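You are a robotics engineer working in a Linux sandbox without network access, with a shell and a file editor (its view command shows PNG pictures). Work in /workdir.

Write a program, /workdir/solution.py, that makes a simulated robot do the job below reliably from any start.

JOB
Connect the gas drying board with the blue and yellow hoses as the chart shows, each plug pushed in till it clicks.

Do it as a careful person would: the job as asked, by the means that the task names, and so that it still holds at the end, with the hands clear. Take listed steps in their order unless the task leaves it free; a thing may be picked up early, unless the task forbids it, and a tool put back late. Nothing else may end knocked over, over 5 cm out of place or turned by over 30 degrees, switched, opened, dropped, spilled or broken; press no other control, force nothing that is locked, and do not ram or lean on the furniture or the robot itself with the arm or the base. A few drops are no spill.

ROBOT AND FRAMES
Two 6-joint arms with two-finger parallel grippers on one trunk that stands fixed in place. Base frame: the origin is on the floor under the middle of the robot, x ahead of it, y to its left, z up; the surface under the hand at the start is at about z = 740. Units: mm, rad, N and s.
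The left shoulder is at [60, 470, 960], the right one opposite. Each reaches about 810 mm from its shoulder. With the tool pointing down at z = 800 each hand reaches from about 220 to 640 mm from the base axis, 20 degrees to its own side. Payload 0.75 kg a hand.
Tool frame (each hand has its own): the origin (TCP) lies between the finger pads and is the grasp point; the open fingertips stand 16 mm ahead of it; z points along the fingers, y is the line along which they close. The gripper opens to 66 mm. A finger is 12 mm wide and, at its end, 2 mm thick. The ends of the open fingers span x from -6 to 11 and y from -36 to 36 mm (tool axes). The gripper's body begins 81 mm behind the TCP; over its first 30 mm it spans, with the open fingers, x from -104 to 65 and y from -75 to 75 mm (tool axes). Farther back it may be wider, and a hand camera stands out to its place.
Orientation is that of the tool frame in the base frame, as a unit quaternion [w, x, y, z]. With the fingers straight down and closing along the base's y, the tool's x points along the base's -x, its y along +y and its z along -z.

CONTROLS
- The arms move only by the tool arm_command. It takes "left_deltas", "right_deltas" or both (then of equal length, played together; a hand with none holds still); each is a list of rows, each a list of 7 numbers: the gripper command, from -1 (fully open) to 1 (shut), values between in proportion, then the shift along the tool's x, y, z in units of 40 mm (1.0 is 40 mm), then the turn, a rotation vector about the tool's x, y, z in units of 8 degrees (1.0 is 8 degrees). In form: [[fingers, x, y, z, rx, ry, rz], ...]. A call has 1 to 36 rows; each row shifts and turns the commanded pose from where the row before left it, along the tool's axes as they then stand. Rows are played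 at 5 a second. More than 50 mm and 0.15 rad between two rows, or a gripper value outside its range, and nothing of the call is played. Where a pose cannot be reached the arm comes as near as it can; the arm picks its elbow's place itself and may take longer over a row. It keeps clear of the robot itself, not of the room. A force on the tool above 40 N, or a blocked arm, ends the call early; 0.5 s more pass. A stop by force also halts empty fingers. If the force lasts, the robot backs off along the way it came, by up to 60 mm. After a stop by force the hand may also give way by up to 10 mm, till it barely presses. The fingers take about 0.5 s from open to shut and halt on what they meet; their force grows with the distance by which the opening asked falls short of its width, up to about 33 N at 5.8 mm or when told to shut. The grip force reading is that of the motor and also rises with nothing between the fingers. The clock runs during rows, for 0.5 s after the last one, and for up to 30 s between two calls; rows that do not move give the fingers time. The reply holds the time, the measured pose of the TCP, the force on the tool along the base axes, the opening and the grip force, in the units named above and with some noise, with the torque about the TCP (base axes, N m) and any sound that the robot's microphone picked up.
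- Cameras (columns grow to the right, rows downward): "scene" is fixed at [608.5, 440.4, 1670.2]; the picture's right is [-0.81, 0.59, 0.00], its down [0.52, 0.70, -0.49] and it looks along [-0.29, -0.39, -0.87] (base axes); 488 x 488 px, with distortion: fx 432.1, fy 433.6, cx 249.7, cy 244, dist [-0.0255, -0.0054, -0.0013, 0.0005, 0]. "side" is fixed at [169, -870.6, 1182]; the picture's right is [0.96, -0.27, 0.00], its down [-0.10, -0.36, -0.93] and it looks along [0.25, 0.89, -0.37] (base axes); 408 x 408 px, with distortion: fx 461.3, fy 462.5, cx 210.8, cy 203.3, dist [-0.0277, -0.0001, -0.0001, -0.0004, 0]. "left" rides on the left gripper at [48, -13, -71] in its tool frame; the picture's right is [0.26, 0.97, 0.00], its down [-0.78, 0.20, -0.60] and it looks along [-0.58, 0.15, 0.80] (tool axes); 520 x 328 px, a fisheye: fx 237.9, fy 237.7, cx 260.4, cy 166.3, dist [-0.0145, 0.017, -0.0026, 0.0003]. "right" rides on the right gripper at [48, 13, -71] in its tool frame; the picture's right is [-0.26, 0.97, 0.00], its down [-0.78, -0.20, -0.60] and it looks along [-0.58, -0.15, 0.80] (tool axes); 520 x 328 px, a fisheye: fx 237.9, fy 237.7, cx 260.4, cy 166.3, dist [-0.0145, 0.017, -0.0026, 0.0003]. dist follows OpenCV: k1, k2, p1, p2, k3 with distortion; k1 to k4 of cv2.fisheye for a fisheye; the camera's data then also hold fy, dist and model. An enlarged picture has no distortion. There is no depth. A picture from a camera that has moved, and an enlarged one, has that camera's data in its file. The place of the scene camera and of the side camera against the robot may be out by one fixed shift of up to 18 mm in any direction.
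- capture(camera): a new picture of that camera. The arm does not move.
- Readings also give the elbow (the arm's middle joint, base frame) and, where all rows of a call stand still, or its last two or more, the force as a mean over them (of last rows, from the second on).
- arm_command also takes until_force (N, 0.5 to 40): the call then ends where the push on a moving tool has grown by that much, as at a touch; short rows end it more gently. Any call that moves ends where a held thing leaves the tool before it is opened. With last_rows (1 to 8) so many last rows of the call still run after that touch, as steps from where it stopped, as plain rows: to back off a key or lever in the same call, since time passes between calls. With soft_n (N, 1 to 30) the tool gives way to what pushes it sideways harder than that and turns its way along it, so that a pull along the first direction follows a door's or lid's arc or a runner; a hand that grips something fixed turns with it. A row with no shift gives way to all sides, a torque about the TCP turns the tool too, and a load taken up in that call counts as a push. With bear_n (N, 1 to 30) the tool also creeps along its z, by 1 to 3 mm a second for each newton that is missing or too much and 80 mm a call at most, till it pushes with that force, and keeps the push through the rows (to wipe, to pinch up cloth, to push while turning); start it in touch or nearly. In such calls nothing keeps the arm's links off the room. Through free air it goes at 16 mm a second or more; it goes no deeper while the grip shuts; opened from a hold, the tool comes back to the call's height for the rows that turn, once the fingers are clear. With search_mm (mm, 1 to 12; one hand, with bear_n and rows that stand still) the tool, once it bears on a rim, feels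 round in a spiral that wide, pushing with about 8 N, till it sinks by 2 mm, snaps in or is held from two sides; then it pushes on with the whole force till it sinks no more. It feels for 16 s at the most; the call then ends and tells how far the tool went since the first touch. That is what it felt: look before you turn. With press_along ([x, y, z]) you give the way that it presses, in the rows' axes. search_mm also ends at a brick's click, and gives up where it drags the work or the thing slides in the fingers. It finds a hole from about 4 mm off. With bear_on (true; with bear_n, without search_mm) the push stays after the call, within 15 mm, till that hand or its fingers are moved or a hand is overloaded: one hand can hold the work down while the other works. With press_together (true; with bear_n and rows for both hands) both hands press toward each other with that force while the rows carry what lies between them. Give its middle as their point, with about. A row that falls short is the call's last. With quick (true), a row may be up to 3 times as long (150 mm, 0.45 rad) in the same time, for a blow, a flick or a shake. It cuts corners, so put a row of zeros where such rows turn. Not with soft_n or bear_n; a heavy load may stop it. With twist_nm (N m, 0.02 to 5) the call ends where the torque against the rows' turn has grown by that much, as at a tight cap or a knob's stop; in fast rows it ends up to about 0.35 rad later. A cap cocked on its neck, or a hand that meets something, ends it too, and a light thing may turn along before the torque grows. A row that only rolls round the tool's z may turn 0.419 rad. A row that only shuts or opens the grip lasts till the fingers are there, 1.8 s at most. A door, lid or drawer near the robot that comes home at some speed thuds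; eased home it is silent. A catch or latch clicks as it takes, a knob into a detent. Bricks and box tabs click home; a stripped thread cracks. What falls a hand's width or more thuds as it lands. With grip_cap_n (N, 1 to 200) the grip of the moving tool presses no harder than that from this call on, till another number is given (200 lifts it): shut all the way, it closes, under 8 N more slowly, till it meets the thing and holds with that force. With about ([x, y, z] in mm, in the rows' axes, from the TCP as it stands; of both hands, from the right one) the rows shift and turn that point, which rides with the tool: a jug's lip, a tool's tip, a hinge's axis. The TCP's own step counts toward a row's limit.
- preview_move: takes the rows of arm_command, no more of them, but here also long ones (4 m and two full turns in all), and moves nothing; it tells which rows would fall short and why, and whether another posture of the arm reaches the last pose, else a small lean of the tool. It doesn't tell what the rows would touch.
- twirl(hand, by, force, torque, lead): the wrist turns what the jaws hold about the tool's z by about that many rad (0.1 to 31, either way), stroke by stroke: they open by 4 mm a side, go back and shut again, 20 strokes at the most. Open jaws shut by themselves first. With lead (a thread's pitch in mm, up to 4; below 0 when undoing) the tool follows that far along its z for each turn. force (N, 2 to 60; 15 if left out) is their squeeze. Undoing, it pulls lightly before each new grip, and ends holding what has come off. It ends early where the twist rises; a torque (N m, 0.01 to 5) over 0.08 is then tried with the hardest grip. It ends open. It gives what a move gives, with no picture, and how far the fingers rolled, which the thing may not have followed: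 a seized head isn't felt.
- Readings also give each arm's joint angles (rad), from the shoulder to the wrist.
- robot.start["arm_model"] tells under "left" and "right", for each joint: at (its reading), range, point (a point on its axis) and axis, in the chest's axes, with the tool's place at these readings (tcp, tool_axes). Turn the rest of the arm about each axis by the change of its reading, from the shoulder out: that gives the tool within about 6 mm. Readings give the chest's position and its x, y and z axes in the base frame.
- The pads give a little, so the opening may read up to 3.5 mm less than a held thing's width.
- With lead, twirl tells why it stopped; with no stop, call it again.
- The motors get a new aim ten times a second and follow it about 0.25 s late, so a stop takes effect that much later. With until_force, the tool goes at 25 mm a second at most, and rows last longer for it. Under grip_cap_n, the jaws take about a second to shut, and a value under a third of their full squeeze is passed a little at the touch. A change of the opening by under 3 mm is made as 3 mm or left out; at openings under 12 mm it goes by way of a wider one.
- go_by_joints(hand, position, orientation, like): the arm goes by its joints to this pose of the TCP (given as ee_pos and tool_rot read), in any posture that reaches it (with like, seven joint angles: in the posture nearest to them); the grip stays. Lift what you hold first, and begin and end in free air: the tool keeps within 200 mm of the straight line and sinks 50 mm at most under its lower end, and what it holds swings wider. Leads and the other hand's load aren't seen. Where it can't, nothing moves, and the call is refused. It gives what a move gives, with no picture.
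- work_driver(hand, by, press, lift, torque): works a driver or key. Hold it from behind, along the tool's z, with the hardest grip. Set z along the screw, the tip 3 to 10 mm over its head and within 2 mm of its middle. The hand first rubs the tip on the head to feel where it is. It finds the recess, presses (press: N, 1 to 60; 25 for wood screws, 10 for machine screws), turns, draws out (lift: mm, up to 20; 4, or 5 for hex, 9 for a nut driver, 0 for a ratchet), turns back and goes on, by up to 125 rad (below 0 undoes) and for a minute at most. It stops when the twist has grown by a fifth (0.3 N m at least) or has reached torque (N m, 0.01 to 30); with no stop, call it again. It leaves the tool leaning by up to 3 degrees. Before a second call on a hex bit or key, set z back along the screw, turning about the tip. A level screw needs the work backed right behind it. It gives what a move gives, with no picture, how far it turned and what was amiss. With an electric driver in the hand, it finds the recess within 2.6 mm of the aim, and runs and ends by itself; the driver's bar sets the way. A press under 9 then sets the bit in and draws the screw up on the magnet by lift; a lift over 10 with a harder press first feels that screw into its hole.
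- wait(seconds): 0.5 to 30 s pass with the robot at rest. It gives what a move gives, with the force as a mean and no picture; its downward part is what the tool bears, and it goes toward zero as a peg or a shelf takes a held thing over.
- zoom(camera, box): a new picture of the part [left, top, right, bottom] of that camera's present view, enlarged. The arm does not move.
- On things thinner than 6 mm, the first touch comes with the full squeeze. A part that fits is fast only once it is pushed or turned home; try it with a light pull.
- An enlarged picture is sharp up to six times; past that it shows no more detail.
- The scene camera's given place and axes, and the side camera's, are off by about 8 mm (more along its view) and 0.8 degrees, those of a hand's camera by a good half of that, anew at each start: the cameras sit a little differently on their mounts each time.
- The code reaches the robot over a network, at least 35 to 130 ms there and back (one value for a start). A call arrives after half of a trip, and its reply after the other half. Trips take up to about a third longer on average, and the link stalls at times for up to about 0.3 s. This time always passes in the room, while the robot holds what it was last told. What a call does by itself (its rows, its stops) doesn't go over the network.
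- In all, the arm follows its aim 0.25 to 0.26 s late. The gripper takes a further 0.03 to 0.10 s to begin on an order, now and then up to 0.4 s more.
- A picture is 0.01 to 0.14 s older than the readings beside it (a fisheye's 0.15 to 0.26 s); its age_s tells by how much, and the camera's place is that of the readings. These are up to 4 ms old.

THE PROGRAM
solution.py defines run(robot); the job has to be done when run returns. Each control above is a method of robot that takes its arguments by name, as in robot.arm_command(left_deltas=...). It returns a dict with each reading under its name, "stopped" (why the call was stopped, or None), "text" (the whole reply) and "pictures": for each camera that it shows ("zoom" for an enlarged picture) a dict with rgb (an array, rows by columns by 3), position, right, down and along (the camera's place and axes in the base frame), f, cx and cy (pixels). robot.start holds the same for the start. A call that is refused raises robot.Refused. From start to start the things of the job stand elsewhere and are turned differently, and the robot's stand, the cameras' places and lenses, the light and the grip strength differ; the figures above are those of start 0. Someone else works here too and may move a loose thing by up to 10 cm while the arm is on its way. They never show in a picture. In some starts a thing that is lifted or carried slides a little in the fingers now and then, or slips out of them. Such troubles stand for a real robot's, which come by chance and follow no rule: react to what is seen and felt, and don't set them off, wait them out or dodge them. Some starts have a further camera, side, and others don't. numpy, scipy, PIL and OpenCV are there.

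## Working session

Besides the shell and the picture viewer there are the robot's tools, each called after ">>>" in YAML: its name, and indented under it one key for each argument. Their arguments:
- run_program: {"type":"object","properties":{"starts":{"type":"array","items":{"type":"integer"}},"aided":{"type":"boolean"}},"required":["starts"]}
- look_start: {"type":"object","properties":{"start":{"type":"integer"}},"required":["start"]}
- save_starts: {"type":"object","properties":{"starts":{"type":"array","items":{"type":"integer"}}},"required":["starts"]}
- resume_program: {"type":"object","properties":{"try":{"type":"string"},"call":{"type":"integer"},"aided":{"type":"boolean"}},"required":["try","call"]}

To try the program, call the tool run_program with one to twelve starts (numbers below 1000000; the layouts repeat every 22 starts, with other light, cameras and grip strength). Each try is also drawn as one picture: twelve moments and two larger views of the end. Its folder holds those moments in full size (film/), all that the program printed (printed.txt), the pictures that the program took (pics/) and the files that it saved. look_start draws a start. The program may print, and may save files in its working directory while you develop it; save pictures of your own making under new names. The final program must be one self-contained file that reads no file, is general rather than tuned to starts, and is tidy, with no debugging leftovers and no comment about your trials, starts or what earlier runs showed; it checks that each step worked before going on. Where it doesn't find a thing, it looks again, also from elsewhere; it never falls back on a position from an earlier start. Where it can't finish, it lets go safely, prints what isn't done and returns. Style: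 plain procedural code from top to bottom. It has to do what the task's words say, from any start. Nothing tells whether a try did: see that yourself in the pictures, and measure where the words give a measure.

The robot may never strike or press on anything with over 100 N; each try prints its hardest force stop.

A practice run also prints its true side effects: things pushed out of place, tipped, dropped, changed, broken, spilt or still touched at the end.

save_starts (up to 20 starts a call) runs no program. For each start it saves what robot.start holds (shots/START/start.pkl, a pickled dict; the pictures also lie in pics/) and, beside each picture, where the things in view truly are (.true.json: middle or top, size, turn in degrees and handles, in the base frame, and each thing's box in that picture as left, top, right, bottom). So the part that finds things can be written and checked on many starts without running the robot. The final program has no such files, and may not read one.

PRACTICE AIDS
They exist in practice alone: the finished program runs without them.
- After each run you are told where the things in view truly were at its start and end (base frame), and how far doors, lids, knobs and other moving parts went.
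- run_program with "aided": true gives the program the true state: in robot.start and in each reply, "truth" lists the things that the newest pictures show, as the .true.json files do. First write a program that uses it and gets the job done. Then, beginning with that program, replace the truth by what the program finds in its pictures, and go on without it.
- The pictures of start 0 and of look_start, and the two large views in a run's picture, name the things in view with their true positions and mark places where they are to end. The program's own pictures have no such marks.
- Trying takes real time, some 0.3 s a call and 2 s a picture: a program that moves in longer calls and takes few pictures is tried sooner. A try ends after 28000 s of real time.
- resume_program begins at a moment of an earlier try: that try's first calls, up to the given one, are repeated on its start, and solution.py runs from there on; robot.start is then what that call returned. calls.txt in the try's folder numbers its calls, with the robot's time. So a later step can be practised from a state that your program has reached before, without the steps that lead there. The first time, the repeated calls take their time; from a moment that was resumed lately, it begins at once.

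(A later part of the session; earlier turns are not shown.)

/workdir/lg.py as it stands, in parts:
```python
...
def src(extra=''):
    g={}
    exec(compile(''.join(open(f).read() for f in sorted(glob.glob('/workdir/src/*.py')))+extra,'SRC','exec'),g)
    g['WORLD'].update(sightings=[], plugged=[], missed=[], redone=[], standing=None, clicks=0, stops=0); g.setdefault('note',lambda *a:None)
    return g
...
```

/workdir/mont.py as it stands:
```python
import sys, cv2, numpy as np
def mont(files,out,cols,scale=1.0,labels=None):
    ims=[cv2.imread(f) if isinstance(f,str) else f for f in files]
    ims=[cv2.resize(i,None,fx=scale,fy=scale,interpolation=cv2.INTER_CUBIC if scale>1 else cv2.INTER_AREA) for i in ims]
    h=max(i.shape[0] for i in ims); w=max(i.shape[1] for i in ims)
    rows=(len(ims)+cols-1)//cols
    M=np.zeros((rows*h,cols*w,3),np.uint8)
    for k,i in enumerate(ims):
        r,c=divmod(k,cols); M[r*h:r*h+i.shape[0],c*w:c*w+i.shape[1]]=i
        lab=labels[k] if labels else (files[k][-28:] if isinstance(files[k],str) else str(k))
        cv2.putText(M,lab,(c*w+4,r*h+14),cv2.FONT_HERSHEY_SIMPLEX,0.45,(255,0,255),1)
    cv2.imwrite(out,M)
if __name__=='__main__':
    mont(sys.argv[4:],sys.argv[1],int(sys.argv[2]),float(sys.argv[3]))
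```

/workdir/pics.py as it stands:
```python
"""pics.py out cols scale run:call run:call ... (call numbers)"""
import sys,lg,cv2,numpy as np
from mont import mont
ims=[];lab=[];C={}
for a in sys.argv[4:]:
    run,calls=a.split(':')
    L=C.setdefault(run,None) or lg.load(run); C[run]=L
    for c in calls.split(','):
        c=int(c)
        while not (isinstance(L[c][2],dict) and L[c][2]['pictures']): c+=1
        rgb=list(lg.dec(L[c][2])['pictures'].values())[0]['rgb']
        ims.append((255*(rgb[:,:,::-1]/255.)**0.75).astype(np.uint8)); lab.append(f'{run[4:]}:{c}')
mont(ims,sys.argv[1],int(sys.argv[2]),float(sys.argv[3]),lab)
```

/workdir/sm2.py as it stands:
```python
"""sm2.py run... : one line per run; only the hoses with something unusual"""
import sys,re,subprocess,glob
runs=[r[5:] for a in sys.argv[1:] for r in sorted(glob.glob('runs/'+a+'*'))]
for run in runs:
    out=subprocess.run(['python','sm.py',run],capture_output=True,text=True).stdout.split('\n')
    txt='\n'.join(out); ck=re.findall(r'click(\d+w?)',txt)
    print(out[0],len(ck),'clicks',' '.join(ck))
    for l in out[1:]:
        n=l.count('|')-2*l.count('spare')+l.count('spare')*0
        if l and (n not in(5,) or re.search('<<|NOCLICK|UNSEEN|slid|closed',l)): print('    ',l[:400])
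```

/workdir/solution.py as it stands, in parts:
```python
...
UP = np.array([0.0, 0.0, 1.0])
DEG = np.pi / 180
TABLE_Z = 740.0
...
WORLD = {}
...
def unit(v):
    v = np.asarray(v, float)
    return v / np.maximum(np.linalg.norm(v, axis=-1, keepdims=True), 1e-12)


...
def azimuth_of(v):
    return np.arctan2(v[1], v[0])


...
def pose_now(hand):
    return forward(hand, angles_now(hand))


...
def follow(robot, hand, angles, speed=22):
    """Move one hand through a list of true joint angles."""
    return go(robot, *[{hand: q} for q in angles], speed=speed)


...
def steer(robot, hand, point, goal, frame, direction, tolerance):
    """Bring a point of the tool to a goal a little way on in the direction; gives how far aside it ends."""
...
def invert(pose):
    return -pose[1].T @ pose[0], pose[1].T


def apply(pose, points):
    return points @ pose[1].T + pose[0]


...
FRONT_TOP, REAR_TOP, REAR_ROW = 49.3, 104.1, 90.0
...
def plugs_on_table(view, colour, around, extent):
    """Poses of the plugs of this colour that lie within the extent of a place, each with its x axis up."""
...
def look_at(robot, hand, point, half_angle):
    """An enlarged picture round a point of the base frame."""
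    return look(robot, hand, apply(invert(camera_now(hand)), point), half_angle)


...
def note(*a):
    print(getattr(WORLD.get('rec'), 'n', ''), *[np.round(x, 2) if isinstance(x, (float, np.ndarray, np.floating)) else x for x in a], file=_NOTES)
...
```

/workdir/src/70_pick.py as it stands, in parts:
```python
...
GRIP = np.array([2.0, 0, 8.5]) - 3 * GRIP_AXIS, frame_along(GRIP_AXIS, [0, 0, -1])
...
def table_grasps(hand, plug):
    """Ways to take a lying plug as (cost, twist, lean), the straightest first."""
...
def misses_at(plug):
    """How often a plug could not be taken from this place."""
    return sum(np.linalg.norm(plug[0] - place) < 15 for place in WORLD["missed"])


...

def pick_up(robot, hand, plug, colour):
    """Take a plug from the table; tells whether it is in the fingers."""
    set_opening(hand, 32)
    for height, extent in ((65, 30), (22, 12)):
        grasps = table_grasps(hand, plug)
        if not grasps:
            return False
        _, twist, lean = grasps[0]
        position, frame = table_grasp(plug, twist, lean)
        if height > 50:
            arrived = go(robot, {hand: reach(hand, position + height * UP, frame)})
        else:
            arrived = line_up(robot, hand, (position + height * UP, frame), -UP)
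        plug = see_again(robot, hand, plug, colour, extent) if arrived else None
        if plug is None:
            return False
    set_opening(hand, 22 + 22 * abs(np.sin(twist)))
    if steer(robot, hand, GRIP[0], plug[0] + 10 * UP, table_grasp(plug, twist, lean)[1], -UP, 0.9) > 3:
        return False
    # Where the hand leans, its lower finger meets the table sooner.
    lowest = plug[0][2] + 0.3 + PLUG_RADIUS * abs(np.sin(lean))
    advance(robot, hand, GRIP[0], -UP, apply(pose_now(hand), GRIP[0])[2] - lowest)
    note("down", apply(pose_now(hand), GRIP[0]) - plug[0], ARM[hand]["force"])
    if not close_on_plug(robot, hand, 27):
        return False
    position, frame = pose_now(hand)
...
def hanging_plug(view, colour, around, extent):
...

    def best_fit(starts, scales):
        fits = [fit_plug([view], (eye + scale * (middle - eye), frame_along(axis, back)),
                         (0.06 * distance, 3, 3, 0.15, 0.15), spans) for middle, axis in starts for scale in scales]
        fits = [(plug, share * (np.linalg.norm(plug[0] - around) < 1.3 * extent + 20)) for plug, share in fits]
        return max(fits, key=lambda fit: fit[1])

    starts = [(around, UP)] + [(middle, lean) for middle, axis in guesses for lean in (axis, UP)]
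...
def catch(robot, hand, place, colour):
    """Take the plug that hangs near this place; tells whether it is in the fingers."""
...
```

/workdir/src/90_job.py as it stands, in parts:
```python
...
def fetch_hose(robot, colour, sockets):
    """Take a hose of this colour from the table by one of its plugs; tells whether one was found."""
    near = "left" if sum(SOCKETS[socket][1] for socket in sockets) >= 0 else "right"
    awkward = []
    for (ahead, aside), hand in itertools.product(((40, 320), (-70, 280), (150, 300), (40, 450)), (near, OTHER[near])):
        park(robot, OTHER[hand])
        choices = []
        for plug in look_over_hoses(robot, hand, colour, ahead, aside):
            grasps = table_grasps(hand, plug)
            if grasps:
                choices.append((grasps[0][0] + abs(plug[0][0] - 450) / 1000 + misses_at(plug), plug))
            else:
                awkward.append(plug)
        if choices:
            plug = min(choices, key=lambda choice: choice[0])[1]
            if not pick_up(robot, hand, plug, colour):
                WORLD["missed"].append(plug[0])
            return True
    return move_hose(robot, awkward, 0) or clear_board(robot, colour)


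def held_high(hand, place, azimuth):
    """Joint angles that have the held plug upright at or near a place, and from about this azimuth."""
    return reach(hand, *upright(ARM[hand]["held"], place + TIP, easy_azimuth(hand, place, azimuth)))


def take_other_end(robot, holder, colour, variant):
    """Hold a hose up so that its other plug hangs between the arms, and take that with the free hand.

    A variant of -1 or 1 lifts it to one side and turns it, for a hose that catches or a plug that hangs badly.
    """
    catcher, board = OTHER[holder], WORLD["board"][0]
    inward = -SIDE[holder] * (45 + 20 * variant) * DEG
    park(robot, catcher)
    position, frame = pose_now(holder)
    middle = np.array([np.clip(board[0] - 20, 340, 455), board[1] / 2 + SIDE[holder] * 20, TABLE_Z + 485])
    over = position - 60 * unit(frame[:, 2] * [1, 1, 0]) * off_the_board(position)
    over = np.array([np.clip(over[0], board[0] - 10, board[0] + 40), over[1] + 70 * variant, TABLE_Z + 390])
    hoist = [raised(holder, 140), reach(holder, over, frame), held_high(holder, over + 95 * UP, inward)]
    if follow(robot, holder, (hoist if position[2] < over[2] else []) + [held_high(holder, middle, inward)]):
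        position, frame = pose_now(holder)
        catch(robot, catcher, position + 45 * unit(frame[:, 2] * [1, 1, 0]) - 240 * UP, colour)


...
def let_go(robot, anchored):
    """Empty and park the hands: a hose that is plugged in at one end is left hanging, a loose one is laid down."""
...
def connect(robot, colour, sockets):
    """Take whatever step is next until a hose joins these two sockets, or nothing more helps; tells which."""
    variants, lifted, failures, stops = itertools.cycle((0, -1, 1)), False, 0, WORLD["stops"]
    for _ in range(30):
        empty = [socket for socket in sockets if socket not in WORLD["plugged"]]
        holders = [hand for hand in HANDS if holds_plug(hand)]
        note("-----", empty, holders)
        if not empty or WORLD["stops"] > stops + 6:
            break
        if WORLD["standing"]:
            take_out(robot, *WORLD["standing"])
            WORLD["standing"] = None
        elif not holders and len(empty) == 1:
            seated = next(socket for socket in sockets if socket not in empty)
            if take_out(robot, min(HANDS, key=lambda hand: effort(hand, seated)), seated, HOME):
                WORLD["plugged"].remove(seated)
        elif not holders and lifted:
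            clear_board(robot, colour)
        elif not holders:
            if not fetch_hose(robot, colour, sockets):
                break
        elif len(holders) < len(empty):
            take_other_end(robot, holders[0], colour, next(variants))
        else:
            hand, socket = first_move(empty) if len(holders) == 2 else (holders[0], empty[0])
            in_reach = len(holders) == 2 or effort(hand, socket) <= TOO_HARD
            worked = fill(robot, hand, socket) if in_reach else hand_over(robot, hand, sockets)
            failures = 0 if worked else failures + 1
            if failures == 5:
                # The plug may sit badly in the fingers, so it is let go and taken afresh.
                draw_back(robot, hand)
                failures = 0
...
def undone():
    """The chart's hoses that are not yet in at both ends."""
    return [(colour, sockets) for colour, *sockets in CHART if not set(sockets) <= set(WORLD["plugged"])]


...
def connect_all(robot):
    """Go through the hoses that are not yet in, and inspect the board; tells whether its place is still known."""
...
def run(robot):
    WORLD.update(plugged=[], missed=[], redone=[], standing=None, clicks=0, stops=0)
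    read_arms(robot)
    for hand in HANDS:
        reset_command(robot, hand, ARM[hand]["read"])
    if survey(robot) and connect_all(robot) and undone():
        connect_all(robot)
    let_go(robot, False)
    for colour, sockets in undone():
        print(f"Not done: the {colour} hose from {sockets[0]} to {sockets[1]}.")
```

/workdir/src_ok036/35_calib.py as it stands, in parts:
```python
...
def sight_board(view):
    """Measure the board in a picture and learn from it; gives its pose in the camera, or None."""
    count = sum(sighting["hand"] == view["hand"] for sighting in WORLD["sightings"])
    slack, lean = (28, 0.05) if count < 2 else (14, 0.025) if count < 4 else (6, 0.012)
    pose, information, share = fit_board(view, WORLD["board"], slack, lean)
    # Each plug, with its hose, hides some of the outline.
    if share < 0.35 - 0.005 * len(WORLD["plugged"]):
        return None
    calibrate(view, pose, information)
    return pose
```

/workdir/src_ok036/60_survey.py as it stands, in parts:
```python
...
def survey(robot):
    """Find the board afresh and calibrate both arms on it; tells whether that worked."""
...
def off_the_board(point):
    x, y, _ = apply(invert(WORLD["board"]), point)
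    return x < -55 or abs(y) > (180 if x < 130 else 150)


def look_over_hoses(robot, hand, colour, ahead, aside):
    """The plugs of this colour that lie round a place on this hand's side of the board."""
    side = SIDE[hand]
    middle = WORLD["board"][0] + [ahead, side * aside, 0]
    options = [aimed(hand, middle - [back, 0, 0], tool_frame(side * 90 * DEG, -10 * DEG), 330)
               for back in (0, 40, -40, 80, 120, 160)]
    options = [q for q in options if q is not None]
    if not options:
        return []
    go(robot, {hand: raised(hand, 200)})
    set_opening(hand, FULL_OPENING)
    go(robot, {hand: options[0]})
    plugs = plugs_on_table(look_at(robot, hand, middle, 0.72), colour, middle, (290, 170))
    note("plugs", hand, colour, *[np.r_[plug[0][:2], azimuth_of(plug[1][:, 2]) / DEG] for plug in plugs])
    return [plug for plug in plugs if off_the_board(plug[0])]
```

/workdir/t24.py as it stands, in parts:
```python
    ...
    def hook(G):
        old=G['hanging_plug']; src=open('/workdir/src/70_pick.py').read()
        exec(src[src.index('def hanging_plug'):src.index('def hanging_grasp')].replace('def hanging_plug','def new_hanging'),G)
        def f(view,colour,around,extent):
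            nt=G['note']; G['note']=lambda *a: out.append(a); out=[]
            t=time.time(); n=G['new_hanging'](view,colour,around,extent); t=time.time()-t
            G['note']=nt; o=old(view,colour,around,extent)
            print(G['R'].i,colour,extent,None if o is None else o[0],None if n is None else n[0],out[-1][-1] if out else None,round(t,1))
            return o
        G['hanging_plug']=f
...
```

```bash
cd /workdir; python - <<'EOF'
def sub(f,a,b):
    s=open(f).read(); assert s.count(a)==1,(f,a,s.count(a)); open(f,'w').write(s.replace(a,b))
f='src/70_pick.py'
sub(f,'''        fits = [(plug, share * (np.linalg.norm(plug[0] - around) < 1.3 * extent + 20)) for plug, share in fits]
        return max(fits, key=lambda fit: fit[1])
''','''        return max([(plug, share * may_hang(plug[0])) for plug, share in fits], key=lambda fit: fit[1])
''')
sub(f,'''    def best_fit(starts, scales):
''','''    def may_hang(middle):
        """Near the place, and well above the plugs that are in their sockets."""
        return np.linalg.norm(middle - around) < 1.3 * extent + 20 and middle[2] > TABLE_Z + REAR_TOP + 65

    def best_fit(starts, scales):
''')
sub(f,'''def pick_up(robot, hand, plug, colour):
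    """Take a plug from the table; tells whether it is in the fingers."""
''','''def side_step(plug, others):
    """The shift of the hand that brings a finger down between a lying plug and one that lies close beside it."""
    offsets = [apply(invert(plug), other[0]) for other in others]
    return plug[1][:, 1] * sum(y / 2 - 12 * np.sign(y) for _, y, z in offsets if 10 < abs(y) < 24 and abs(z) < 22)


def pick_up(robot, hand, plug, colour, aside):
    """Take a plug from the table, with the hand shifted aside; tells whether it is in the fingers."""
''')
sub(f,'''    if steer(robot, hand, GRIP[0], plug[0] + 10 * UP, table_grasp''','''    if steer(robot, hand, GRIP[0], plug[0] + aside + 10 * UP, table_grasp''')
f='src/60_survey.py'
sub(f,'''def look_over_hoses(robot, hand, colour, ahead, aside):
    """The plugs of this colour that lie round a place on this hand's side of the board."""''','''def look_over_hoses(robot, hand, ahead, aside):
    """The plugs that lie round a place on this hand's side of the board, as (colour, pose)."""''')
sub(f,'''    plugs = plugs_on_table(look_at(robot, hand, middle, 0.72), colour, middle, (290, 170))
    note("plugs", hand, colour, *[np.r_[plug[0][:2], azimuth_of(plug[1][:, 2]) / DEG] for plug in plugs])
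    return [plug for plug in plugs if off_the_board(plug[0])]
''','''    view = look_at(robot, hand, middle, 0.72)
    return [(colour, plug) for colour in ("blue", "yellow") for plug in plugs_on_table(view, colour, middle, (290, 170))
            if off_the_board(plug[0])]
''')
f='src/90_job.py'
sub(f,'''        choices = []
        for plug in look_over_hoses(robot, hand, colour, ahead, aside):
            grasps = table_grasps(hand, plug)
            if grasps:
                choices.append((grasps[0][0] + abs(plug[0][0] - 450) / 1000 + misses_at(plug), plug))
            else:
                awkward.append(plug)
        if choices:
            plug = min(choices, key=lambda choice: choice[0])[1]
            if not pick_up(robot, hand, plug, colour):
''','''        lying, choices = look_over_hoses(robot, hand, ahead, aside), []
        note("plugs", hand, colour, *[np.r_[plug[0][:2], azimuth_of(plug[1][:, 2]) / DEG] for _, plug in lying])
        for plug in (plug for its_colour, plug in lying if its_colour == colour):
            grasps, step = table_grasps(hand, plug), side_step(plug, [other for _, other in lying])
            if grasps:
                cost = grasps[0][0] + abs(plug[0][0] - 450) / 1000 + np.linalg.norm(step) / 20 + misses_at(plug)
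                choices.append((cost, plug, step))
            else:
                awkward.append(plug)
        if choices:
            _, plug, step = min(choices, key=lambda choice: choice[0])
            note("step", step)
            if not pick_up(robot, hand, plug, colour, step):
''')
sub(f,'''    """Hold a hose up so that its other plug hangs between the arms, and take that with the free hand.

''','''    """Hold a hose up so that its other plug hangs between the arms, and take that; tells whether it was taken.

''')
sub(f,'''    if follow(robot, holder, (hoist if position[2] < over[2] else []) + [held_high(holder, middle, inward)]):
        position, frame = pose_now(holder)
        catch(robot, catcher, position + 45 * unit(frame[:, 2] * [1, 1, 0]) - 240 * UP, colour)
''','''    if not follow(robot, holder, (hoist if position[2] < over[2] else []) + [held_high(holder, middle, inward)]):
        return False
    position, frame = pose_now(holder)
    return catch(robot, catcher, position + 45 * unit(frame[:, 2] * [1, 1, 0]) - 240 * UP, colour)
''')
sub(f,'''    variants, lifted, failures, stops = itertools.cycle((0, -1, 1)), False, 0, WORLD["stops"]
''','''    lifted, hoists, failures, stops = False, 0, 0, WORLD["stops"]
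''')
sub(f,'''        if not empty or WORLD["stops"] > stops + 6:
''','''        board_moved = failures and WORLD["unseen"] > 2
        if not empty or board_moved or WORLD["stops"] > stops + 6:
''')
sub(f,'''            take_other_end(robot, holders[0], colour, next(variants))
''','''            if not take_other_end(robot, holders[0], colour, (0, -1, 1)[hoists % 3]):
                hoists += 1
                if hoists % 3 == 0:
                    let_go(robot, False)
''')
sub(f,'''standing=None, clicks=0, stops=0)''','''standing=None, clicks=0, stops=0, unseen=0)''')
sub(f,'''    if survey(robot) and connect_all(robot) and undone():
        connect_all(robot)
''','''    board_known = survey(robot)
    for _ in range(3):
        if board_known and undone():
            board_known = connect_all(robot)
''')
f='src/35_calib.py'
sub(f,'''    if share < 0.35 - 0.005 * len(WORLD["plugged"]):
        return None
''','''    if share < 0.35 - 0.005 * len(WORLD["plugged"]):
        WORLD["unseen"] += 1
        return None
    WORLD["unseen"] = 0
''')
sub('lg.py',"stops=0);","stops=0, unseen=0);")
EOF
cat final.py; grep -n "HEIGHT\|plugs" sm2.py; ./mk.sh e13.py; python -c "import ast;ast.parse(open('solution.py').read())"; awk 'length>120' src/*.py
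```

```text
"""build the tidy solution.py from src/"""
import glob,re,ast
parts=[open(f).read().strip('\n') for f in sorted(glob.glob('/workdir/src/*.py'))]
s='\n\n\n'.join(parts)+'\n'
s='\n'.join(l for l in s.split('\n') if not re.match(r'\s*(note|snap)\(.*\)\s*$',l))
tree=ast.parse(s)
assert not re.search(r'\b(note|snap)\(',s)
for i,l in enumerate(s.split('\n'),1):
    if len(l)>120: print('long',i,len(l),l[:60])
names=[n.name for n in tree.body if isinstance(n,ast.FunctionDef)]+[t.id for n in tree.body if isinstance(n,ast.Assign) for x in n.targets for t in ast.walk(x) if isinstance(t,ast.Name)]
loads={n.id for n in ast.walk(tree) if isinstance(n,ast.Name) and isinstance(n.ctx,ast.Load)}
print('unused',[n for n in names if n not in loads],'dups',{n for n in names if names.count(n)>1})
for f in ast.walk(tree):
    if isinstance(f,ast.FunctionDef):
        st={n.id for n in ast.walk(f) if isinstance(n,ast.Name) and isinstance(n.ctx,ast.Store)}|{a.arg for a in f.args.args}
        ld={n.id for n in ast.walk(f) if isinstance(n,ast.Name) and isinstance(n.ctx,ast.Load)}
        if st-ld-{'_'}: print('unused in',f.name,st-ld-{'_'})
        sh=st&set(names)
        if sh: print('shadows',f.name,sh)
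open('/workdir/solution.py','w').write(s); print(s.count('\n'),'lines')
```

>>> run_program:
  starts: [113,100,131,132,133,134,135,136,137,138]

```text
start 113: the program ran to its end; ended at 931 s after 519 calls; force stops 0; side effects: none; picture: runs/039_start113/film.png
truly, at the start (base frame, mm): blue gas hose middle [406.0, 299.0, 743.0]; blue hose plug middle [377.0, 205.0, 747.0], turned 170.0 degrees; blue hose plug middle [417.0, 201.0, 747.0], turned -1.0 degrees; blue gas hose middle [428.0, -399.0, 743.0]; blue hose plug middle [381.0, -312.0, 747.0], turned 20.0 degrees; blue hose plug middle [420.0, -301.0, 747.0], turned -166.0 degrees; blue gas hose middle [547.0, 370.0, 743.0]; blue hose plug middle [530.0, 273.0, 747.0], turned 177.0 degrees; blue hose plug middle [570.0, 274.0, 747.0], turned 6.0 degrees; blue gas hose middle [586.0, -408.0, 743.0]; blue hose plug middle [554.0, -315.0, 747.0], turned 10.0 degrees; blue hose plug middle [594.0, -310.0, 747.0], turned -176.0 degrees; blue gas hose middle [659.0, 347.0, 743.0]; blue hose plug middle [646.0, 250.0, 747.0], turned 179.0 degrees; blue hose plug middle [686.0, 253.0, 747.0], turned 8.0 degrees; yellow gas hose middle [485.0, 355.0, 743.0]
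truly, at the end (base frame, mm): blue gas hose middle [599.0, -16.0, 900.0]; blue hose plug middle [557.0, -105.0, 855.0], turned 13.0 degrees; blue hose plug middle [553.0, 61.0, 855.0], turned 176.0 degrees; blue gas hose middle [545.0, -75.0, 886.0]; blue hose plug middle [466.0, -53.0, 800.0], turned 143.0 degrees; blue hose plug middle [558.0, -140.0, 855.0], turned 2.0 degrees; blue gas hose middle [524.0, 76.0, 858.0]; blue hose plug middle [552.0, 94.0, 855.0], turned 180.0 degrees; blue hose plug middle [465.0, 3.0, 800.0], turned -6.0 degrees; blue gas hose middle [509.0, -145.0, 847.0]; blue hose plug middle [468.0, -143.0, 800.0], turned 0.0 degrees; blue hose plug middle [467.0, -87.0, 800.0], turned 173.0 degrees; blue gas hose middle [495.0, 117.0, 841.0]; blue hose plug middle [462.0, 127.0, 800.0], turned -168.0 degrees; blue hose plug middle [464.0, 38.0, 800.0], turned -1.0 degrees; yellow gas hose middle [542.0, 76.0, 868.0]

start 100: the program ran to its end; ended at 1015 s after 568 calls; force stops 0; side effects: none; picture: runs/039_start100/film.png
truly, at the start (base frame, mm): blue gas hose middle [327.0, 285.0, 743.0]; blue hose plug middle [315.0, 188.0, 747.0], turned 180.0 degrees; blue hose plug middle [355.0, 191.0, 747.0], turned 9.0 degrees; blue gas hose middle [348.0, -348.0, 743.0]; blue hose plug middle [303.0, -260.0, 747.0], turned -169.0 degrees; blue hose plug middle [347.0, -249.0, 747.0], turned -174.0 degrees; blue gas hose middle [525.0, 324.0, 745.0]; blue hose plug middle [502.0, 229.0, 747.0], turned -11.0 degrees; blue hose plug middle [539.0, 228.0, 747.0], turned -3.0 degrees; blue gas hose middle [465.0, -354.0, 743.0]; blue hose plug middle [507.0, -265.0, 747.0], turned -34.0 degrees; blue hose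 plug middle [539.0, -289.0, 747.0], turned 140.0 degrees; blue gas hose middle [664.0, 342.0, 743.0]; blue hose plug middle [603.0, 265.0, 747.0], turned 148.0 degrees; blue hose plug middle [638.0, 247.0, 747.0], turned -23.0 degrees; yellow gas hose middle [484.0, 303.0, 743.0]
truly, at the end (base frame, mm): blue gas hose middle [519.0, 12.0, 873.0]; blue hose plug middle [435.0, -8.0, 800.0], turned 9.0 degrees; blue hose plug middle [528.0, 78.0, 855.0], turned 176.0 degrees; blue gas hose middle [475.0, -139.0, 868.0]; blue hose plug middle [432.0, -98.0, 800.0], turned 112.0 degrees; blue hose plug middle [429.0, -154.0, 800.0], turned 6.0 degrees; blue gas hose middle [555.0, -29.0, 872.0]; blue hose plug middle [526.0, 44.0, 855.0], turned -177.0 degrees; blue hose plug middle [521.0, -122.0, 855.0], turned -22.0 degrees; blue gas hose middle [501.0, -133.0, 862.0]; blue hose plug middle [519.0, -156.0, 855.0], turned -3.0 degrees; blue hose plug middle [433.0, -64.0, 800.0], turned -154.0 degrees; blue gas hose middle [472.0, 102.0, 838.0]; blue hose plug middle [438.0, 116.0, 800.0], turned -166.0 degrees; blue hose plug middle [436.0, 26.0, 800.0], turned -6.0 degrees; yellow gas hose middle [495.0, 41.0, 889.0]

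start 131: the program ran to its end; ended at 1123 s after 612 calls; force stops 0; side effects: none; picture: runs/039_start131/film.png
truly, at the start (base frame, mm): blue gas hose middle [294.0, 365.0, 743.0]; blue hose plug middle [304.0, 267.0, 747.0], turned -163.0 degrees; blue hose plug middle [342.0, 279.0, 747.0], turned 30.0 degrees; blue gas hose middle [334.0, -238.0, 743.0]; blue hose plug middle [311.0, -142.0, 747.0], turned 5.0 degrees; blue hose plug middle [351.0, -141.0, 747.0], turned 179.0 degrees; blue gas hose middle [513.0, 462.0, 743.0]; blue hose plug middle [491.0, 366.0, 747.0], turned 174.0 degrees; blue hose plug middle [531.0, 366.0, 747.0], turned 3.0 degrees; blue gas hose middle [545.0, -222.0, 743.0]; blue hose plug middle [515.0, -129.0, 747.0], turned 9.0 degrees; blue hose plug middle [554.0, -124.0, 747.0], turned -177.0 degrees; blue gas hose middle [610.0, 478.0, 743.0]; blue hose plug middle [612.0, 380.0, 747.0], turned -171.0 degrees; blue hose plug middle [651.0, 389.0, 747.0], turned 18.0 degrees; yellow gas hose middle [408.0, 505.0, 743.0]
truly, at the end (base frame, mm): blue gas hose middle [493.0, 49.0, 867.0]; blue hose plug middle [449.0, 19.0, 800.0], turned 16.0 degrees; blue hose plug middle [445.0, 75.0, 800.0], turned -178.0 degrees; blue gas hose middle [528.0, 93.0, 874.0]; blue hose plug middle [443.0, 109.0, 800.0], turned 166.0 degrees; blue hose plug middle [538.0, 26.0, 855.0], turned 18.0 degrees; blue gas hose middle [560.0, 154.0, 870.0]; blue hose plug middle [526.0, 225.0, 855.0], turned 176.0 degrees; blue hose plug middle [536.0, 60.0, 855.0], turned 3.0 degrees; blue gas hose middle [459.0, 232.0, 880.0]; blue hose plug middle [432.0, 289.0, 800.0], turned 19.0 degrees; blue hose plug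 middle [438.0, 199.0, 800.0], turned -145.0 degrees; blue gas hose middle [510.0, 217.0, 870.0]; blue hose plug middle [440.0, 165.0, 800.0], turned -176.0 degrees; blue hose plug middle [524.0, 259.0, 855.0], turned 13.0 degrees; yellow gas hose middle [492.0, 177.0, 853.0]

start 132: the program ran to its end; ended at 944 s after 528 calls; force stops 0; side effects: none; picture: runs/039_start132/film.png
truly, at the start (base frame, mm): blue gas hose middle [354.0, 364.0, 743.0]; blue hose plug middle [314.0, 275.0, 747.0], turned 163.0 degrees; blue hose plug middle [353.0, 266.0, 747.0], turned -8.0 degrees; blue gas hose middle [346.0, -362.0, 743.0]; blue hose plug middle [312.0, -270.0, 747.0], turned 12.0 degrees; blue hose plug middle [351.0, -264.0, 747.0], turned -175.0 degrees; blue gas hose middle [534.0, 353.0, 743.0]; blue hose plug middle [498.0, 261.0, 747.0], turned 165.0 degrees; blue hose plug middle [538.0, 255.0, 747.0], turned -5.0 degrees; blue gas hose middle [554.0, -400.0, 743.0]; blue hose plug middle [528.0, -305.0, 747.0], turned 6.0 degrees; blue hose plug middle [568.0, -303.0, 747.0], turned -180.0 degrees; blue gas hose middle [631.0, 327.0, 743.0]; blue hose plug middle [600.0, 234.0, 747.0], turned 169.0 degrees; blue hose plug middle [640.0, 229.0, 747.0], turned -2.0 degrees; yellow gas hose middle [455.0, 349.0, 743.0]
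truly, at the end (base frame, mm): blue gas hose middle [495.0, 22.0, 873.0]; blue hose plug middle [409.0, 9.0, 800.0], turned 5.0 degrees; blue hose plug middle [508.0, 88.0, 855.0], turned 168.0 degrees; blue gas hose middle [437.0, -117.0, 873.0]; blue hose plug middle [399.0, -81.0, 800.0], turned 146.0 degrees; blue hose plug middle [392.0, -136.0, 800.0], turned -6.0 degrees; blue gas hose middle [525.0, -21.0, 871.0]; blue hose plug middle [504.0, 54.0, 855.0], turned 168.0 degrees; blue hose plug middle [486.0, -111.0, 855.0], turned -17.0 degrees; blue gas hose middle [452.0, -94.0, 883.0]; blue hose plug middle [482.0, -146.0, 855.0], turned 7.0 degrees; blue hose plug middle [403.0, -47.0, 800.0], turned -173.0 degrees; blue gas hose middle [455.0, 115.0, 834.0]; blue hose plug middle [422.0, 132.0, 800.0], turned 175.0 degrees; blue hose plug middle [412.0, 43.0, 800.0], turned -4.0 degrees; yellow gas hose middle [501.0, 54.0, 862.0]

start 133: the program ran to its end; ended at 910 s after 505 calls; force stops 0; side effects: none; picture: runs/039_start133/film.png
truly, at the start (base frame, mm): blue gas hose middle [424.0, 346.0, 743.0]; blue hose plug middle [374.0, 263.0, 747.0], turned 159.0 degrees; blue hose plug middle [410.0, 248.0, 747.0], turned 158.0 degrees; blue gas hose middle [424.0, -373.0, 743.0]; blue hose plug middle [382.0, -284.0, 747.0], turned 17.0 degrees; blue hose plug middle [421.0, -275.0, 747.0], turned -169.0 degrees; blue gas hose middle [576.0, 363.0, 743.0]; blue hose plug middle [554.0, 267.0, 747.0], turned 174.0 degrees; blue hose plug middle [594.0, 266.0, 747.0], turned 3.0 degrees; blue gas hose middle [547.0, -355.0, 743.0]; blue hose plug middle [536.0, -258.0, 747.0], turned -2.0 degrees; blue hose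 plug middle [576.0, -261.0, 747.0], turned 172.0 degrees; blue gas hose middle [696.0, 290.0, 743.0]; blue hose plug middle [650.0, 203.0, 747.0], turned 159.0 degrees; blue hose plug middle [689.0, 192.0, 747.0], turned -11.0 degrees; yellow gas hose middle [495.0, 366.0, 743.0]
truly, at the end (base frame, mm): blue gas hose middle [594.0, -12.0, 898.0]; blue hose plug middle [540.0, -95.0, 855.0], turned 16.0 degrees; blue hose plug middle [559.0, 70.0, 855.0], turned 164.0 degrees; blue gas hose middle [531.0, -62.0, 886.0]; blue hose plug middle [457.0, -30.0, 800.0], turned 150.0 degrees; blue hose plug middle [535.0, -129.0, 855.0], turned -5.0 degrees; blue gas hose middle [529.0, 93.0, 854.0]; blue hose plug middle [562.0, 104.0, 856.0], turned -178.0 degrees; blue hose plug middle [463.0, 26.0, 800.0], turned -33.0 degrees; blue gas hose middle [488.0, -128.0, 849.0]; blue hose plug middle [446.0, -119.0, 800.0], turned -18.0 degrees; blue hose plug middle [453.0, -64.0, 800.0], turned -167.0 degrees; blue gas hose middle [508.0, 134.0, 847.0]; blue hose plug middle [477.0, 149.0, 801.0], turned -169.0 degrees; blue hose plug middle [467.0, 60.0, 800.0], turned -6.0 degrees; yellow gas hose middle [547.0, 89.0, 871.0]

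start 134: the program ran to its end; ended at 934 s after 502 calls; force stops 0; side effects: none; picture: runs/039_start134/film.png
truly, at the start (base frame, mm): blue gas hose middle [329.0, 407.0, 743.0]; blue hose plug middle [329.0, 309.0, 747.0], turned -173.0 degrees; blue hose plug middle [368.0, 317.0, 747.0], turned 16.0 degrees; blue gas hose middle [383.0, -316.0, 743.0]; blue hose plug middle [335.0, -230.0, 747.0], turned 21.0 degrees; blue hose plug middle [373.0, -218.0, 747.0], turned -165.0 degrees; blue gas hose middle [481.0, 388.0, 743.0]; blue hose plug middle [495.0, 290.0, 747.0], turned -165.0 degrees; blue hose plug middle [530.0, 305.0, 747.0], turned 20.0 degrees; blue gas hose middle [600.0, -342.0, 743.0]; blue hose plug middle [569.0, -249.0, 747.0], turned 10.0 degrees; blue hose plug middle [609.0, -244.0, 747.0], turned -177.0 degrees; blue gas hose middle [625.0, 392.0, 743.0]; blue hose plug middle [633.0, 294.0, 747.0], turned -168.0 degrees; blue hose plug middle [671.0, 306.0, 747.0], turned 21.0 degrees; yellow gas hose middle [416.0, 396.0, 747.0]
truly, at the end (base frame, mm): blue gas hose middle [532.0, 80.0, 874.0]; blue hose plug middle [447.0, 62.0, 800.0], turned 34.0 degrees; blue hose plug middle [543.0, 145.0, 855.0], turned 178.0 degrees; blue gas hose middle [524.0, -23.0, 871.0]; blue hose plug middle [444.0, 6.0, 800.0], turned 158.0 degrees; blue hose plug middle [527.0, -89.0, 855.0], turned -3.0 degrees; blue gas hose middle [566.0, 37.0, 871.0]; blue hose plug middle [541.0, 111.0, 855.0], turned 169.0 degrees; blue hose plug middle [530.0, -54.0, 855.0], turned -18.0 degrees; blue gas hose middle [477.0, -92.0, 850.0]; blue hose plug middle [437.0, -83.0, 800.0], turned -5.0 degrees; blue hose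 plug middle [441.0, -28.0, 800.0], turned -167.0 degrees; blue gas hose middle [489.0, 172.0, 844.0]; blue hose plug middle [455.0, 186.0, 800.0], turned 178.0 degrees; blue hose plug middle [450.0, 96.0, 800.0], turned -1.0 degrees; yellow gas hose middle [527.0, 127.0, 869.0]

start 135: the program ran to its end; ended at 997 s after 531 calls; force stops 0; side effects: none; picture: runs/039_start135/film.png
truly, at the start (base frame, mm): blue gas hose middle [406.0, 298.0, 743.0]; blue hose plug middle [377.0, 205.0, 747.0], turned 170.0 degrees; blue hose plug middle [417.0, 201.0, 747.0], turned -1.0 degrees; blue gas hose middle [428.0, -399.0, 743.0]; blue hose plug middle [381.0, -313.0, 747.0], turned 20.0 degrees; blue hose plug middle [419.0, -301.0, 747.0], turned -166.0 degrees; blue gas hose middle [547.0, 370.0, 743.0]; blue hose plug middle [530.0, 273.0, 747.0], turned 177.0 degrees; blue hose plug middle [570.0, 274.0, 747.0], turned 6.0 degrees; blue gas hose middle [586.0, -408.0, 743.0]; blue hose plug middle [554.0, -315.0, 747.0], turned 10.0 degrees; blue hose plug middle [594.0, -310.0, 747.0], turned -176.0 degrees; blue gas hose middle [660.0, 347.0, 743.0]; blue hose plug middle [646.0, 250.0, 747.0], turned 179.0 degrees; blue hose plug middle [686.0, 253.0, 747.0], turned 8.0 degrees; yellow gas hose middle [485.0, 355.0, 743.0]
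truly, at the end (base frame, mm): blue gas hose middle [599.0, -15.0, 897.0]; blue hose plug middle [557.0, -105.0, 855.0], turned 14.0 degrees; blue hose plug middle [553.0, 60.0, 855.0], turned 178.0 degrees; blue gas hose middle [545.0, -74.0, 885.0]; blue hose plug middle [466.0, -53.0, 800.0], turned 142.0 degrees; blue hose plug middle [558.0, -140.0, 855.0], turned 9.0 degrees; blue gas hose middle [524.0, 77.0, 858.0]; blue hose plug middle [552.0, 94.0, 855.0], turned -176.0 degrees; blue hose plug middle [465.0, 3.0, 800.0], turned -3.0 degrees; blue gas hose middle [509.0, -145.0, 848.0]; blue hose plug middle [468.0, -143.0, 800.0], turned -10.0 degrees; blue hose plug middle [467.0, -87.0, 800.0], turned 174.0 degrees; blue gas hose middle [496.0, 116.0, 842.0]; blue hose plug middle [462.0, 127.0, 800.0], turned -175.0 degrees; blue hose plug middle [464.0, 37.0, 800.0], turned 4.0 degrees; yellow gas hose middle [542.0, 76.0, 867.0]

start 136: the program ran to its end; ended at 935 s after 519 calls; force stops 0; side effects: none; picture: runs/039_start136/film.png
truly, at the start (base frame, mm): blue gas hose middle [234.0, 316.0, 742.0]; blue hose plug middle [263.0, 222.0, 747.0], turned -151.0 degrees; blue hose plug middle [298.0, 242.0, 747.0], turned -151.0 degrees; blue gas hose middle [312.0, -423.0, 743.0]; blue hose plug middle [290.0, -327.0, 747.0], turned 4.0 degrees; blue hose plug middle [330.0, -326.0, 747.0], turned 178.0 degrees; blue gas hose middle [442.0, 315.0, 743.0]; blue hose plug middle [432.0, 217.0, 747.0], turned -178.0 degrees; blue hose plug middle [472.0, 222.0, 747.0], turned 11.0 degrees; blue gas hose middle [500.0, -393.0, 743.0]; blue hose plug middle [463.0, -302.0, 747.0], turned 14.0 degrees; blue hose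 plug middle [502.0, -295.0, 747.0], turned -172.0 degrees; blue gas hose middle [586.0, 353.0, 743.0]; blue hose plug middle [531.0, 271.0, 747.0], turned 153.0 degrees; blue hose plug middle [568.0, 256.0, 747.0], turned -18.0 degrees; yellow gas hose middle [366.0, 316.0, 743.0]
truly, at the end (base frame, mm): blue gas hose middle [441.0, 99.0, 867.0]; blue hose plug middle [397.0, 51.0, 800.0], turned 33.0 degrees; blue hose plug middle [394.0, 141.0, 801.0], turned 168.0 degrees; blue gas hose middle [445.0, -104.0, 873.0]; blue hose plug middle [402.0, -73.0, 800.0], turned 146.0 degrees; blue hose plug middle [404.0, -129.0, 800.0], turned 17.0 degrees; blue gas hose middle [525.0, -2.0, 918.0]; blue hose plug middle [493.0, -90.0, 855.0], turned 29.0 degrees; blue hose plug middle [486.0, 76.0, 855.0], turned 180.0 degrees; blue gas hose middle [461.0, -84.0, 866.0]; blue hose plug middle [494.0, -124.0, 855.0], turned 2.0 degrees; blue hose plug middle [401.0, -39.0, 801.0], turned -167.0 degrees; blue gas hose middle [466.0, 90.0, 858.0]; blue hose plug middle [485.0, 110.0, 855.0], turned -169.0 degrees; blue hose plug middle [399.0, 17.0, 800.0], turned -11.0 degrees; yellow gas hose middle [414.0, 29.0, 832.0]

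start 137: the program ran to its end; ended at 947 s after 498 calls; force stops 0; side effects: none; picture: runs/039_start137/film.png
truly, at the start (base frame, mm): blue gas hose middle [393.0, 382.0, 743.0]; blue hose plug middle [377.0, 285.0, 747.0], turned 178.0 degrees; blue hose plug middle [417.0, 287.0, 747.0], turned 7.0 degrees; blue gas hose middle [398.0, -315.0, 743.0]; blue hose plug middle [387.0, -218.0, 747.0], turned -2.0 degrees; blue hose plug middle [427.0, -221.0, 747.0], turned 171.0 degrees; blue gas hose middle [568.0, 392.0, 743.0]; blue hose plug middle [558.0, 294.0, 747.0], turned -179.0 degrees; blue hose plug middle [598.0, 299.0, 747.0], turned 11.0 degrees; blue gas hose middle [567.0, -303.0, 743.0]; blue hose plug middle [538.0, -210.0, 747.0], turned 9.0 degrees; blue hose plug middle [578.0, -206.0, 747.0], turned -177.0 degrees; blue gas hose middle [662.0, 381.0, 743.0]; blue hose plug middle [657.0, 283.0, 747.0], turned -176.0 degrees; blue hose plug middle [697.0, 289.0, 747.0], turned 13.0 degrees; yellow gas hose middle [467.0, 347.0, 743.0]
truly, at the end (base frame, mm): blue gas hose middle [604.0, 29.0, 901.0]; blue hose plug middle [564.0, -61.0, 855.0], turned 14.0 degrees; blue hose plug middle [557.0, 105.0, 855.0], turned 177.0 degrees; blue gas hose middle [550.0, -31.0, 887.0]; blue hose plug middle [472.0, -10.0, 800.0], turned 155.0 degrees; blue hose plug middle [566.0, -95.0, 855.0], turned 3.0 degrees; blue gas hose middle [528.0, 120.0, 858.0]; blue hose plug middle [555.0, 139.0, 855.0], turned -178.0 degrees; blue hose plug middle [469.0, 46.0, 800.0], turned 4.0 degrees; blue gas hose middle [517.0, -100.0, 848.0]; blue hose plug middle [475.0, -100.0, 800.0], turned 3.0 degrees; blue hose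 plug middle [473.0, -44.0, 800.0], turned 178.0 degrees; blue gas hose middle [497.0, 158.0, 840.0]; blue hose plug middle [463.0, 170.0, 800.0], turned -168.0 degrees; blue hose plug middle [468.0, 80.0, 800.0], turned 6.0 degrees; yellow gas hose middle [546.0, 119.0, 868.0]

start 138: the program ran to its end; ended at 961 s after 511 calls; force stops 0; side effects: none; picture: runs/039_start138/film.png
truly, at the start (base frame, mm): blue gas hose middle [304.0, 395.0, 743.0]; blue hose plug middle [298.0, 297.0, 747.0], turned -176.0 degrees; blue hose plug middle [338.0, 302.0, 747.0], turned 13.0 degrees; blue gas hose middle [365.0, -312.0, 743.0]; blue hose plug middle [335.0, -218.0, 747.0], turned 9.0 degrees; blue hose plug middle [375.0, -214.0, 747.0], turned -177.0 degrees; blue gas hose middle [538.0, 365.0, 746.0]; blue hose plug middle [505.0, 278.0, 747.0], turned -28.0 degrees; blue hose plug middle [531.0, 271.0, 748.0], turned -18.0 degrees; blue gas hose middle [513.0, -329.0, 743.0]; blue hose plug middle [497.0, -232.0, 747.0], turned 1.0 degrees; blue hose plug middle [537.0, -233.0, 747.0], turned 174.0 degrees; blue gas hose middle [579.0, 392.0, 743.0]; blue hose plug middle [557.0, 296.0, 747.0], turned 175.0 degrees; blue hose plug middle [597.0, 295.0, 747.0], turned 3.0 degrees; yellow gas hose middle [429.0, 361.0, 743.0]
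truly, at the end (base frame, mm): blue gas hose middle [518.0, 65.0, 880.0]; blue hose plug middle [437.0, 43.0, 800.0], turned 23.0 degrees; blue hose plug middle [527.0, 132.0, 855.0], turned 176.0 degrees; blue gas hose middle [479.0, -79.0, 872.0]; blue hose plug middle [437.0, -47.0, 800.0], turned 145.0 degrees; blue hose plug middle [436.0, -103.0, 800.0], turned -11.0 degrees; blue gas hose middle [568.0, 21.0, 908.0]; blue hose plug middle [527.0, 98.0, 855.0], turned -19.0 degrees; blue hose plug middle [527.0, -68.0, 855.0], turned -162.0 degrees; blue gas hose middle [507.0, -80.0, 858.0]; blue hose plug middle [526.0, -102.0, 855.0], turned 6.0 degrees; blue hose plug middle [437.0, -13.0, 800.0], turned -152.0 degrees; blue gas hose middle [470.0, 152.0, 836.0]; blue hose plug middle [437.0, 167.0, 800.0], turned 179.0 degrees; blue hose plug middle [437.0, 77.0, 800.0], turned 8.0 degrees; yellow gas hose middle [501.0, 100.0, 892.0]
```

```bash
cd /workdir; cp -r src src_ok039; python sm2.py 039 | sed 's/ slid@[0-9]*([^)]*)//g' | cut -c1-330; cat runs/039*/printed.txt | head; grep -h HEIGHT runs/039*/notes.txt | awk '{print $(NF-1)}' | sort -n | tail -4 | xargs; grep " step " runs/039*/notes.txt | grep -v "\[ *-\?0\. *-\?0\. *-\?0\. *\]" | head; python endpics.py v/a.png 039 3 3 520; ls v/*.png | head -20; cat endpics.py
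```

```text
## 039_start100  15 clicks 22w 18w 22w 22 18w 18 18w 18w 18w 18w 25w 22w 22 18 18
     290 SIEVE OUT FILTER IN:  |290 |302r |315lr click18w |340r |351r |364r click18w |383
     384 FILTER OUT OUTLET OVEN:  |384 |397r |412lr click25w |434r click22w out1.09 |461r |470r click22 |489
     490 AIR A METER IN:  |490 |505l |518lr click18 |535l click18 |555
## 039_start113  14 clicks 22 18w 18w 18w 18w 22 18w 18w 18w 18w 18w 18w 18w 18w
     161 AIR B CARBON IN:  |161 |174l |186lr click18w |203l click22 |222
     223 METER OUT SILICA IN:  |223 |236l |249lr click18w |274l click18w |294
     367 FILTER OUT OUTLET OVEN:  |367 |386r |398lr click18w |416r click18w |433
     434 AIR A METER IN:  |434 |448l |461lr click18w |481l click18w |506
## 039_start131  14 clicks 22 22 18w 18w 18w 22 18w 18w 18w 22w 22w 18w 22w 18w
## 039_start132  14 clicks 18w 18w 18w 22 18w 18w 18 25w 18w 18w 22 18w 22w 18w
     239 METER OUT SILICA IN:  |239 |251l |264lr click18 |281l click25w |303
     438 FILTER OUT OUTLET OVEN:  |438 |451r |463lr |470lr click22w |492r click18w |513
## 039_start133  14 clicks 18w 18w 22w 22 18w 18w 18w 18w 18w 18w 18w 18w 18 22
     224 METER OUT SILICA IN:  |224 |239l |252lr click18w |272l click18w |291
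     292 AIR A METER IN:  |292 |304l |316lr click18w |333l click18w |353
## 039_start134  14 clicks 18w 18w 18w 18w 22w 18w 18w 18w 22 18w 18w 18w 18 18w
## 039_start135  14 clicks 18w 18w 18w 18w 22 18w 18w 18w 18w 18w 22w 18w 18w 22w
     155 AIR B CARBON IN:  |155 |168l |181lr |190lr click22 |208l click18w |227
     425 AIR A METER IN:  |425 |440l <<441STOPPleft the tool>> |441 |453 |469l |481lr click18w |498l click22w |518
## 039_start136  14 clicks 18w 22 18w 18w 18w 18w 22w 18w 18w 22w 18w 22 18w 18w
     30 SILICA OUT SIEVE IN:  |30 |46l |60lr click18w |78l click22 |97
     361 FILTER OUT OUTLET OVEN:  |361 |375r |388lr click18w |404r click22 |427
     428 AIR A METER IN:  |428 |441l |454lr |460lr click18w |477l click18w |504
## 039_start137  14 clicks 18w 22 18w 22 18w 18w 22 18w 18w 22 25w 18w 18w 18
## 039_start138  14 clicks 18w 18w 22w 18w 25 18w 22 18w 18w 22 18w 18w 18w 18w
     30 SILICA OUT SIEVE IN:  |30 |46l |59lr click18w |77l click18w |94
1.1 1.13 1.17 4.01
runs/039_start133/notes.txt:423 step [-1.7   0.31  0.  ]
v/a.png
v/b.png
v/m.png
v/m2.png
"""endpics.py out prefix k : k-th last zoom picture of each run"""
import sys,glob,cv2,numpy as np
from mont import mont
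ims=[];lab=[]
for r in sorted(glob.glob('runs/'+sys.argv[2]+'*')):
    fs=sorted(glob.glob(r+'/pics/*zoom*.png'),key=lambda f:int(f.split('/')[-1].split('_')[0]))
    for k in sys.argv[3].split(','):
        im=cv2.imread(fs[-int(k)]); im=cv2.resize(im,(int(sys.argv[5]),int(int(sys.argv[5])*im.shape[0]/im.shape[1])),interpolation=cv2.INTER_AREA)
        ims.append((255*(im/255.)**0.75).astype(np.uint8)); lab.append(r[9:])
mont(ims,sys.argv[1],int(sys.argv[4]),1,lab)
```

```bash
cd /workdir; grep -B4 -A3 "HEIGHT.* 4.01" runs/039_start100/notes.txt | cut -c1-120; c=$(grep "HEIGHT.* 4.01" runs/039_start100/notes.txt | cut -d' ' -f1); python pics.py v/b.png 3 0.85 039_start100:$((c-14)),$c,486; python endpics.py v/a.png 039 3 4 430
```

```text
450 bear 18 [-2.91 -1.51 21.07] [ 0.53 -0.38 -6.94] 0
451 wiggle 18 [ 2.42  7.07 14.53] [ 0.44 -0.25 -8.5 ] 0
452 bear 22 [ 0.66 -0.57 29.11] [  0.76  -0.17 -10.66] 0
453 wiggle 22 [ 1.74  4.27 22.8 ] [  1.2   -0.37 -14.5 ] 1
455 HEIGHT OUTLET OVEN 4.01 0.48
456 bear 8 [ 0.18 -1.81 -9.73] [  0.75  -0.2  -13.9 ] 0
457 bear 13 [  2.22   1.96 -16.67] [  0.73  -0.26 -13.79] 0
458 bear 18 [  0.69   2.39 -18.05] [  0.66   0.   -12.75] 0
```

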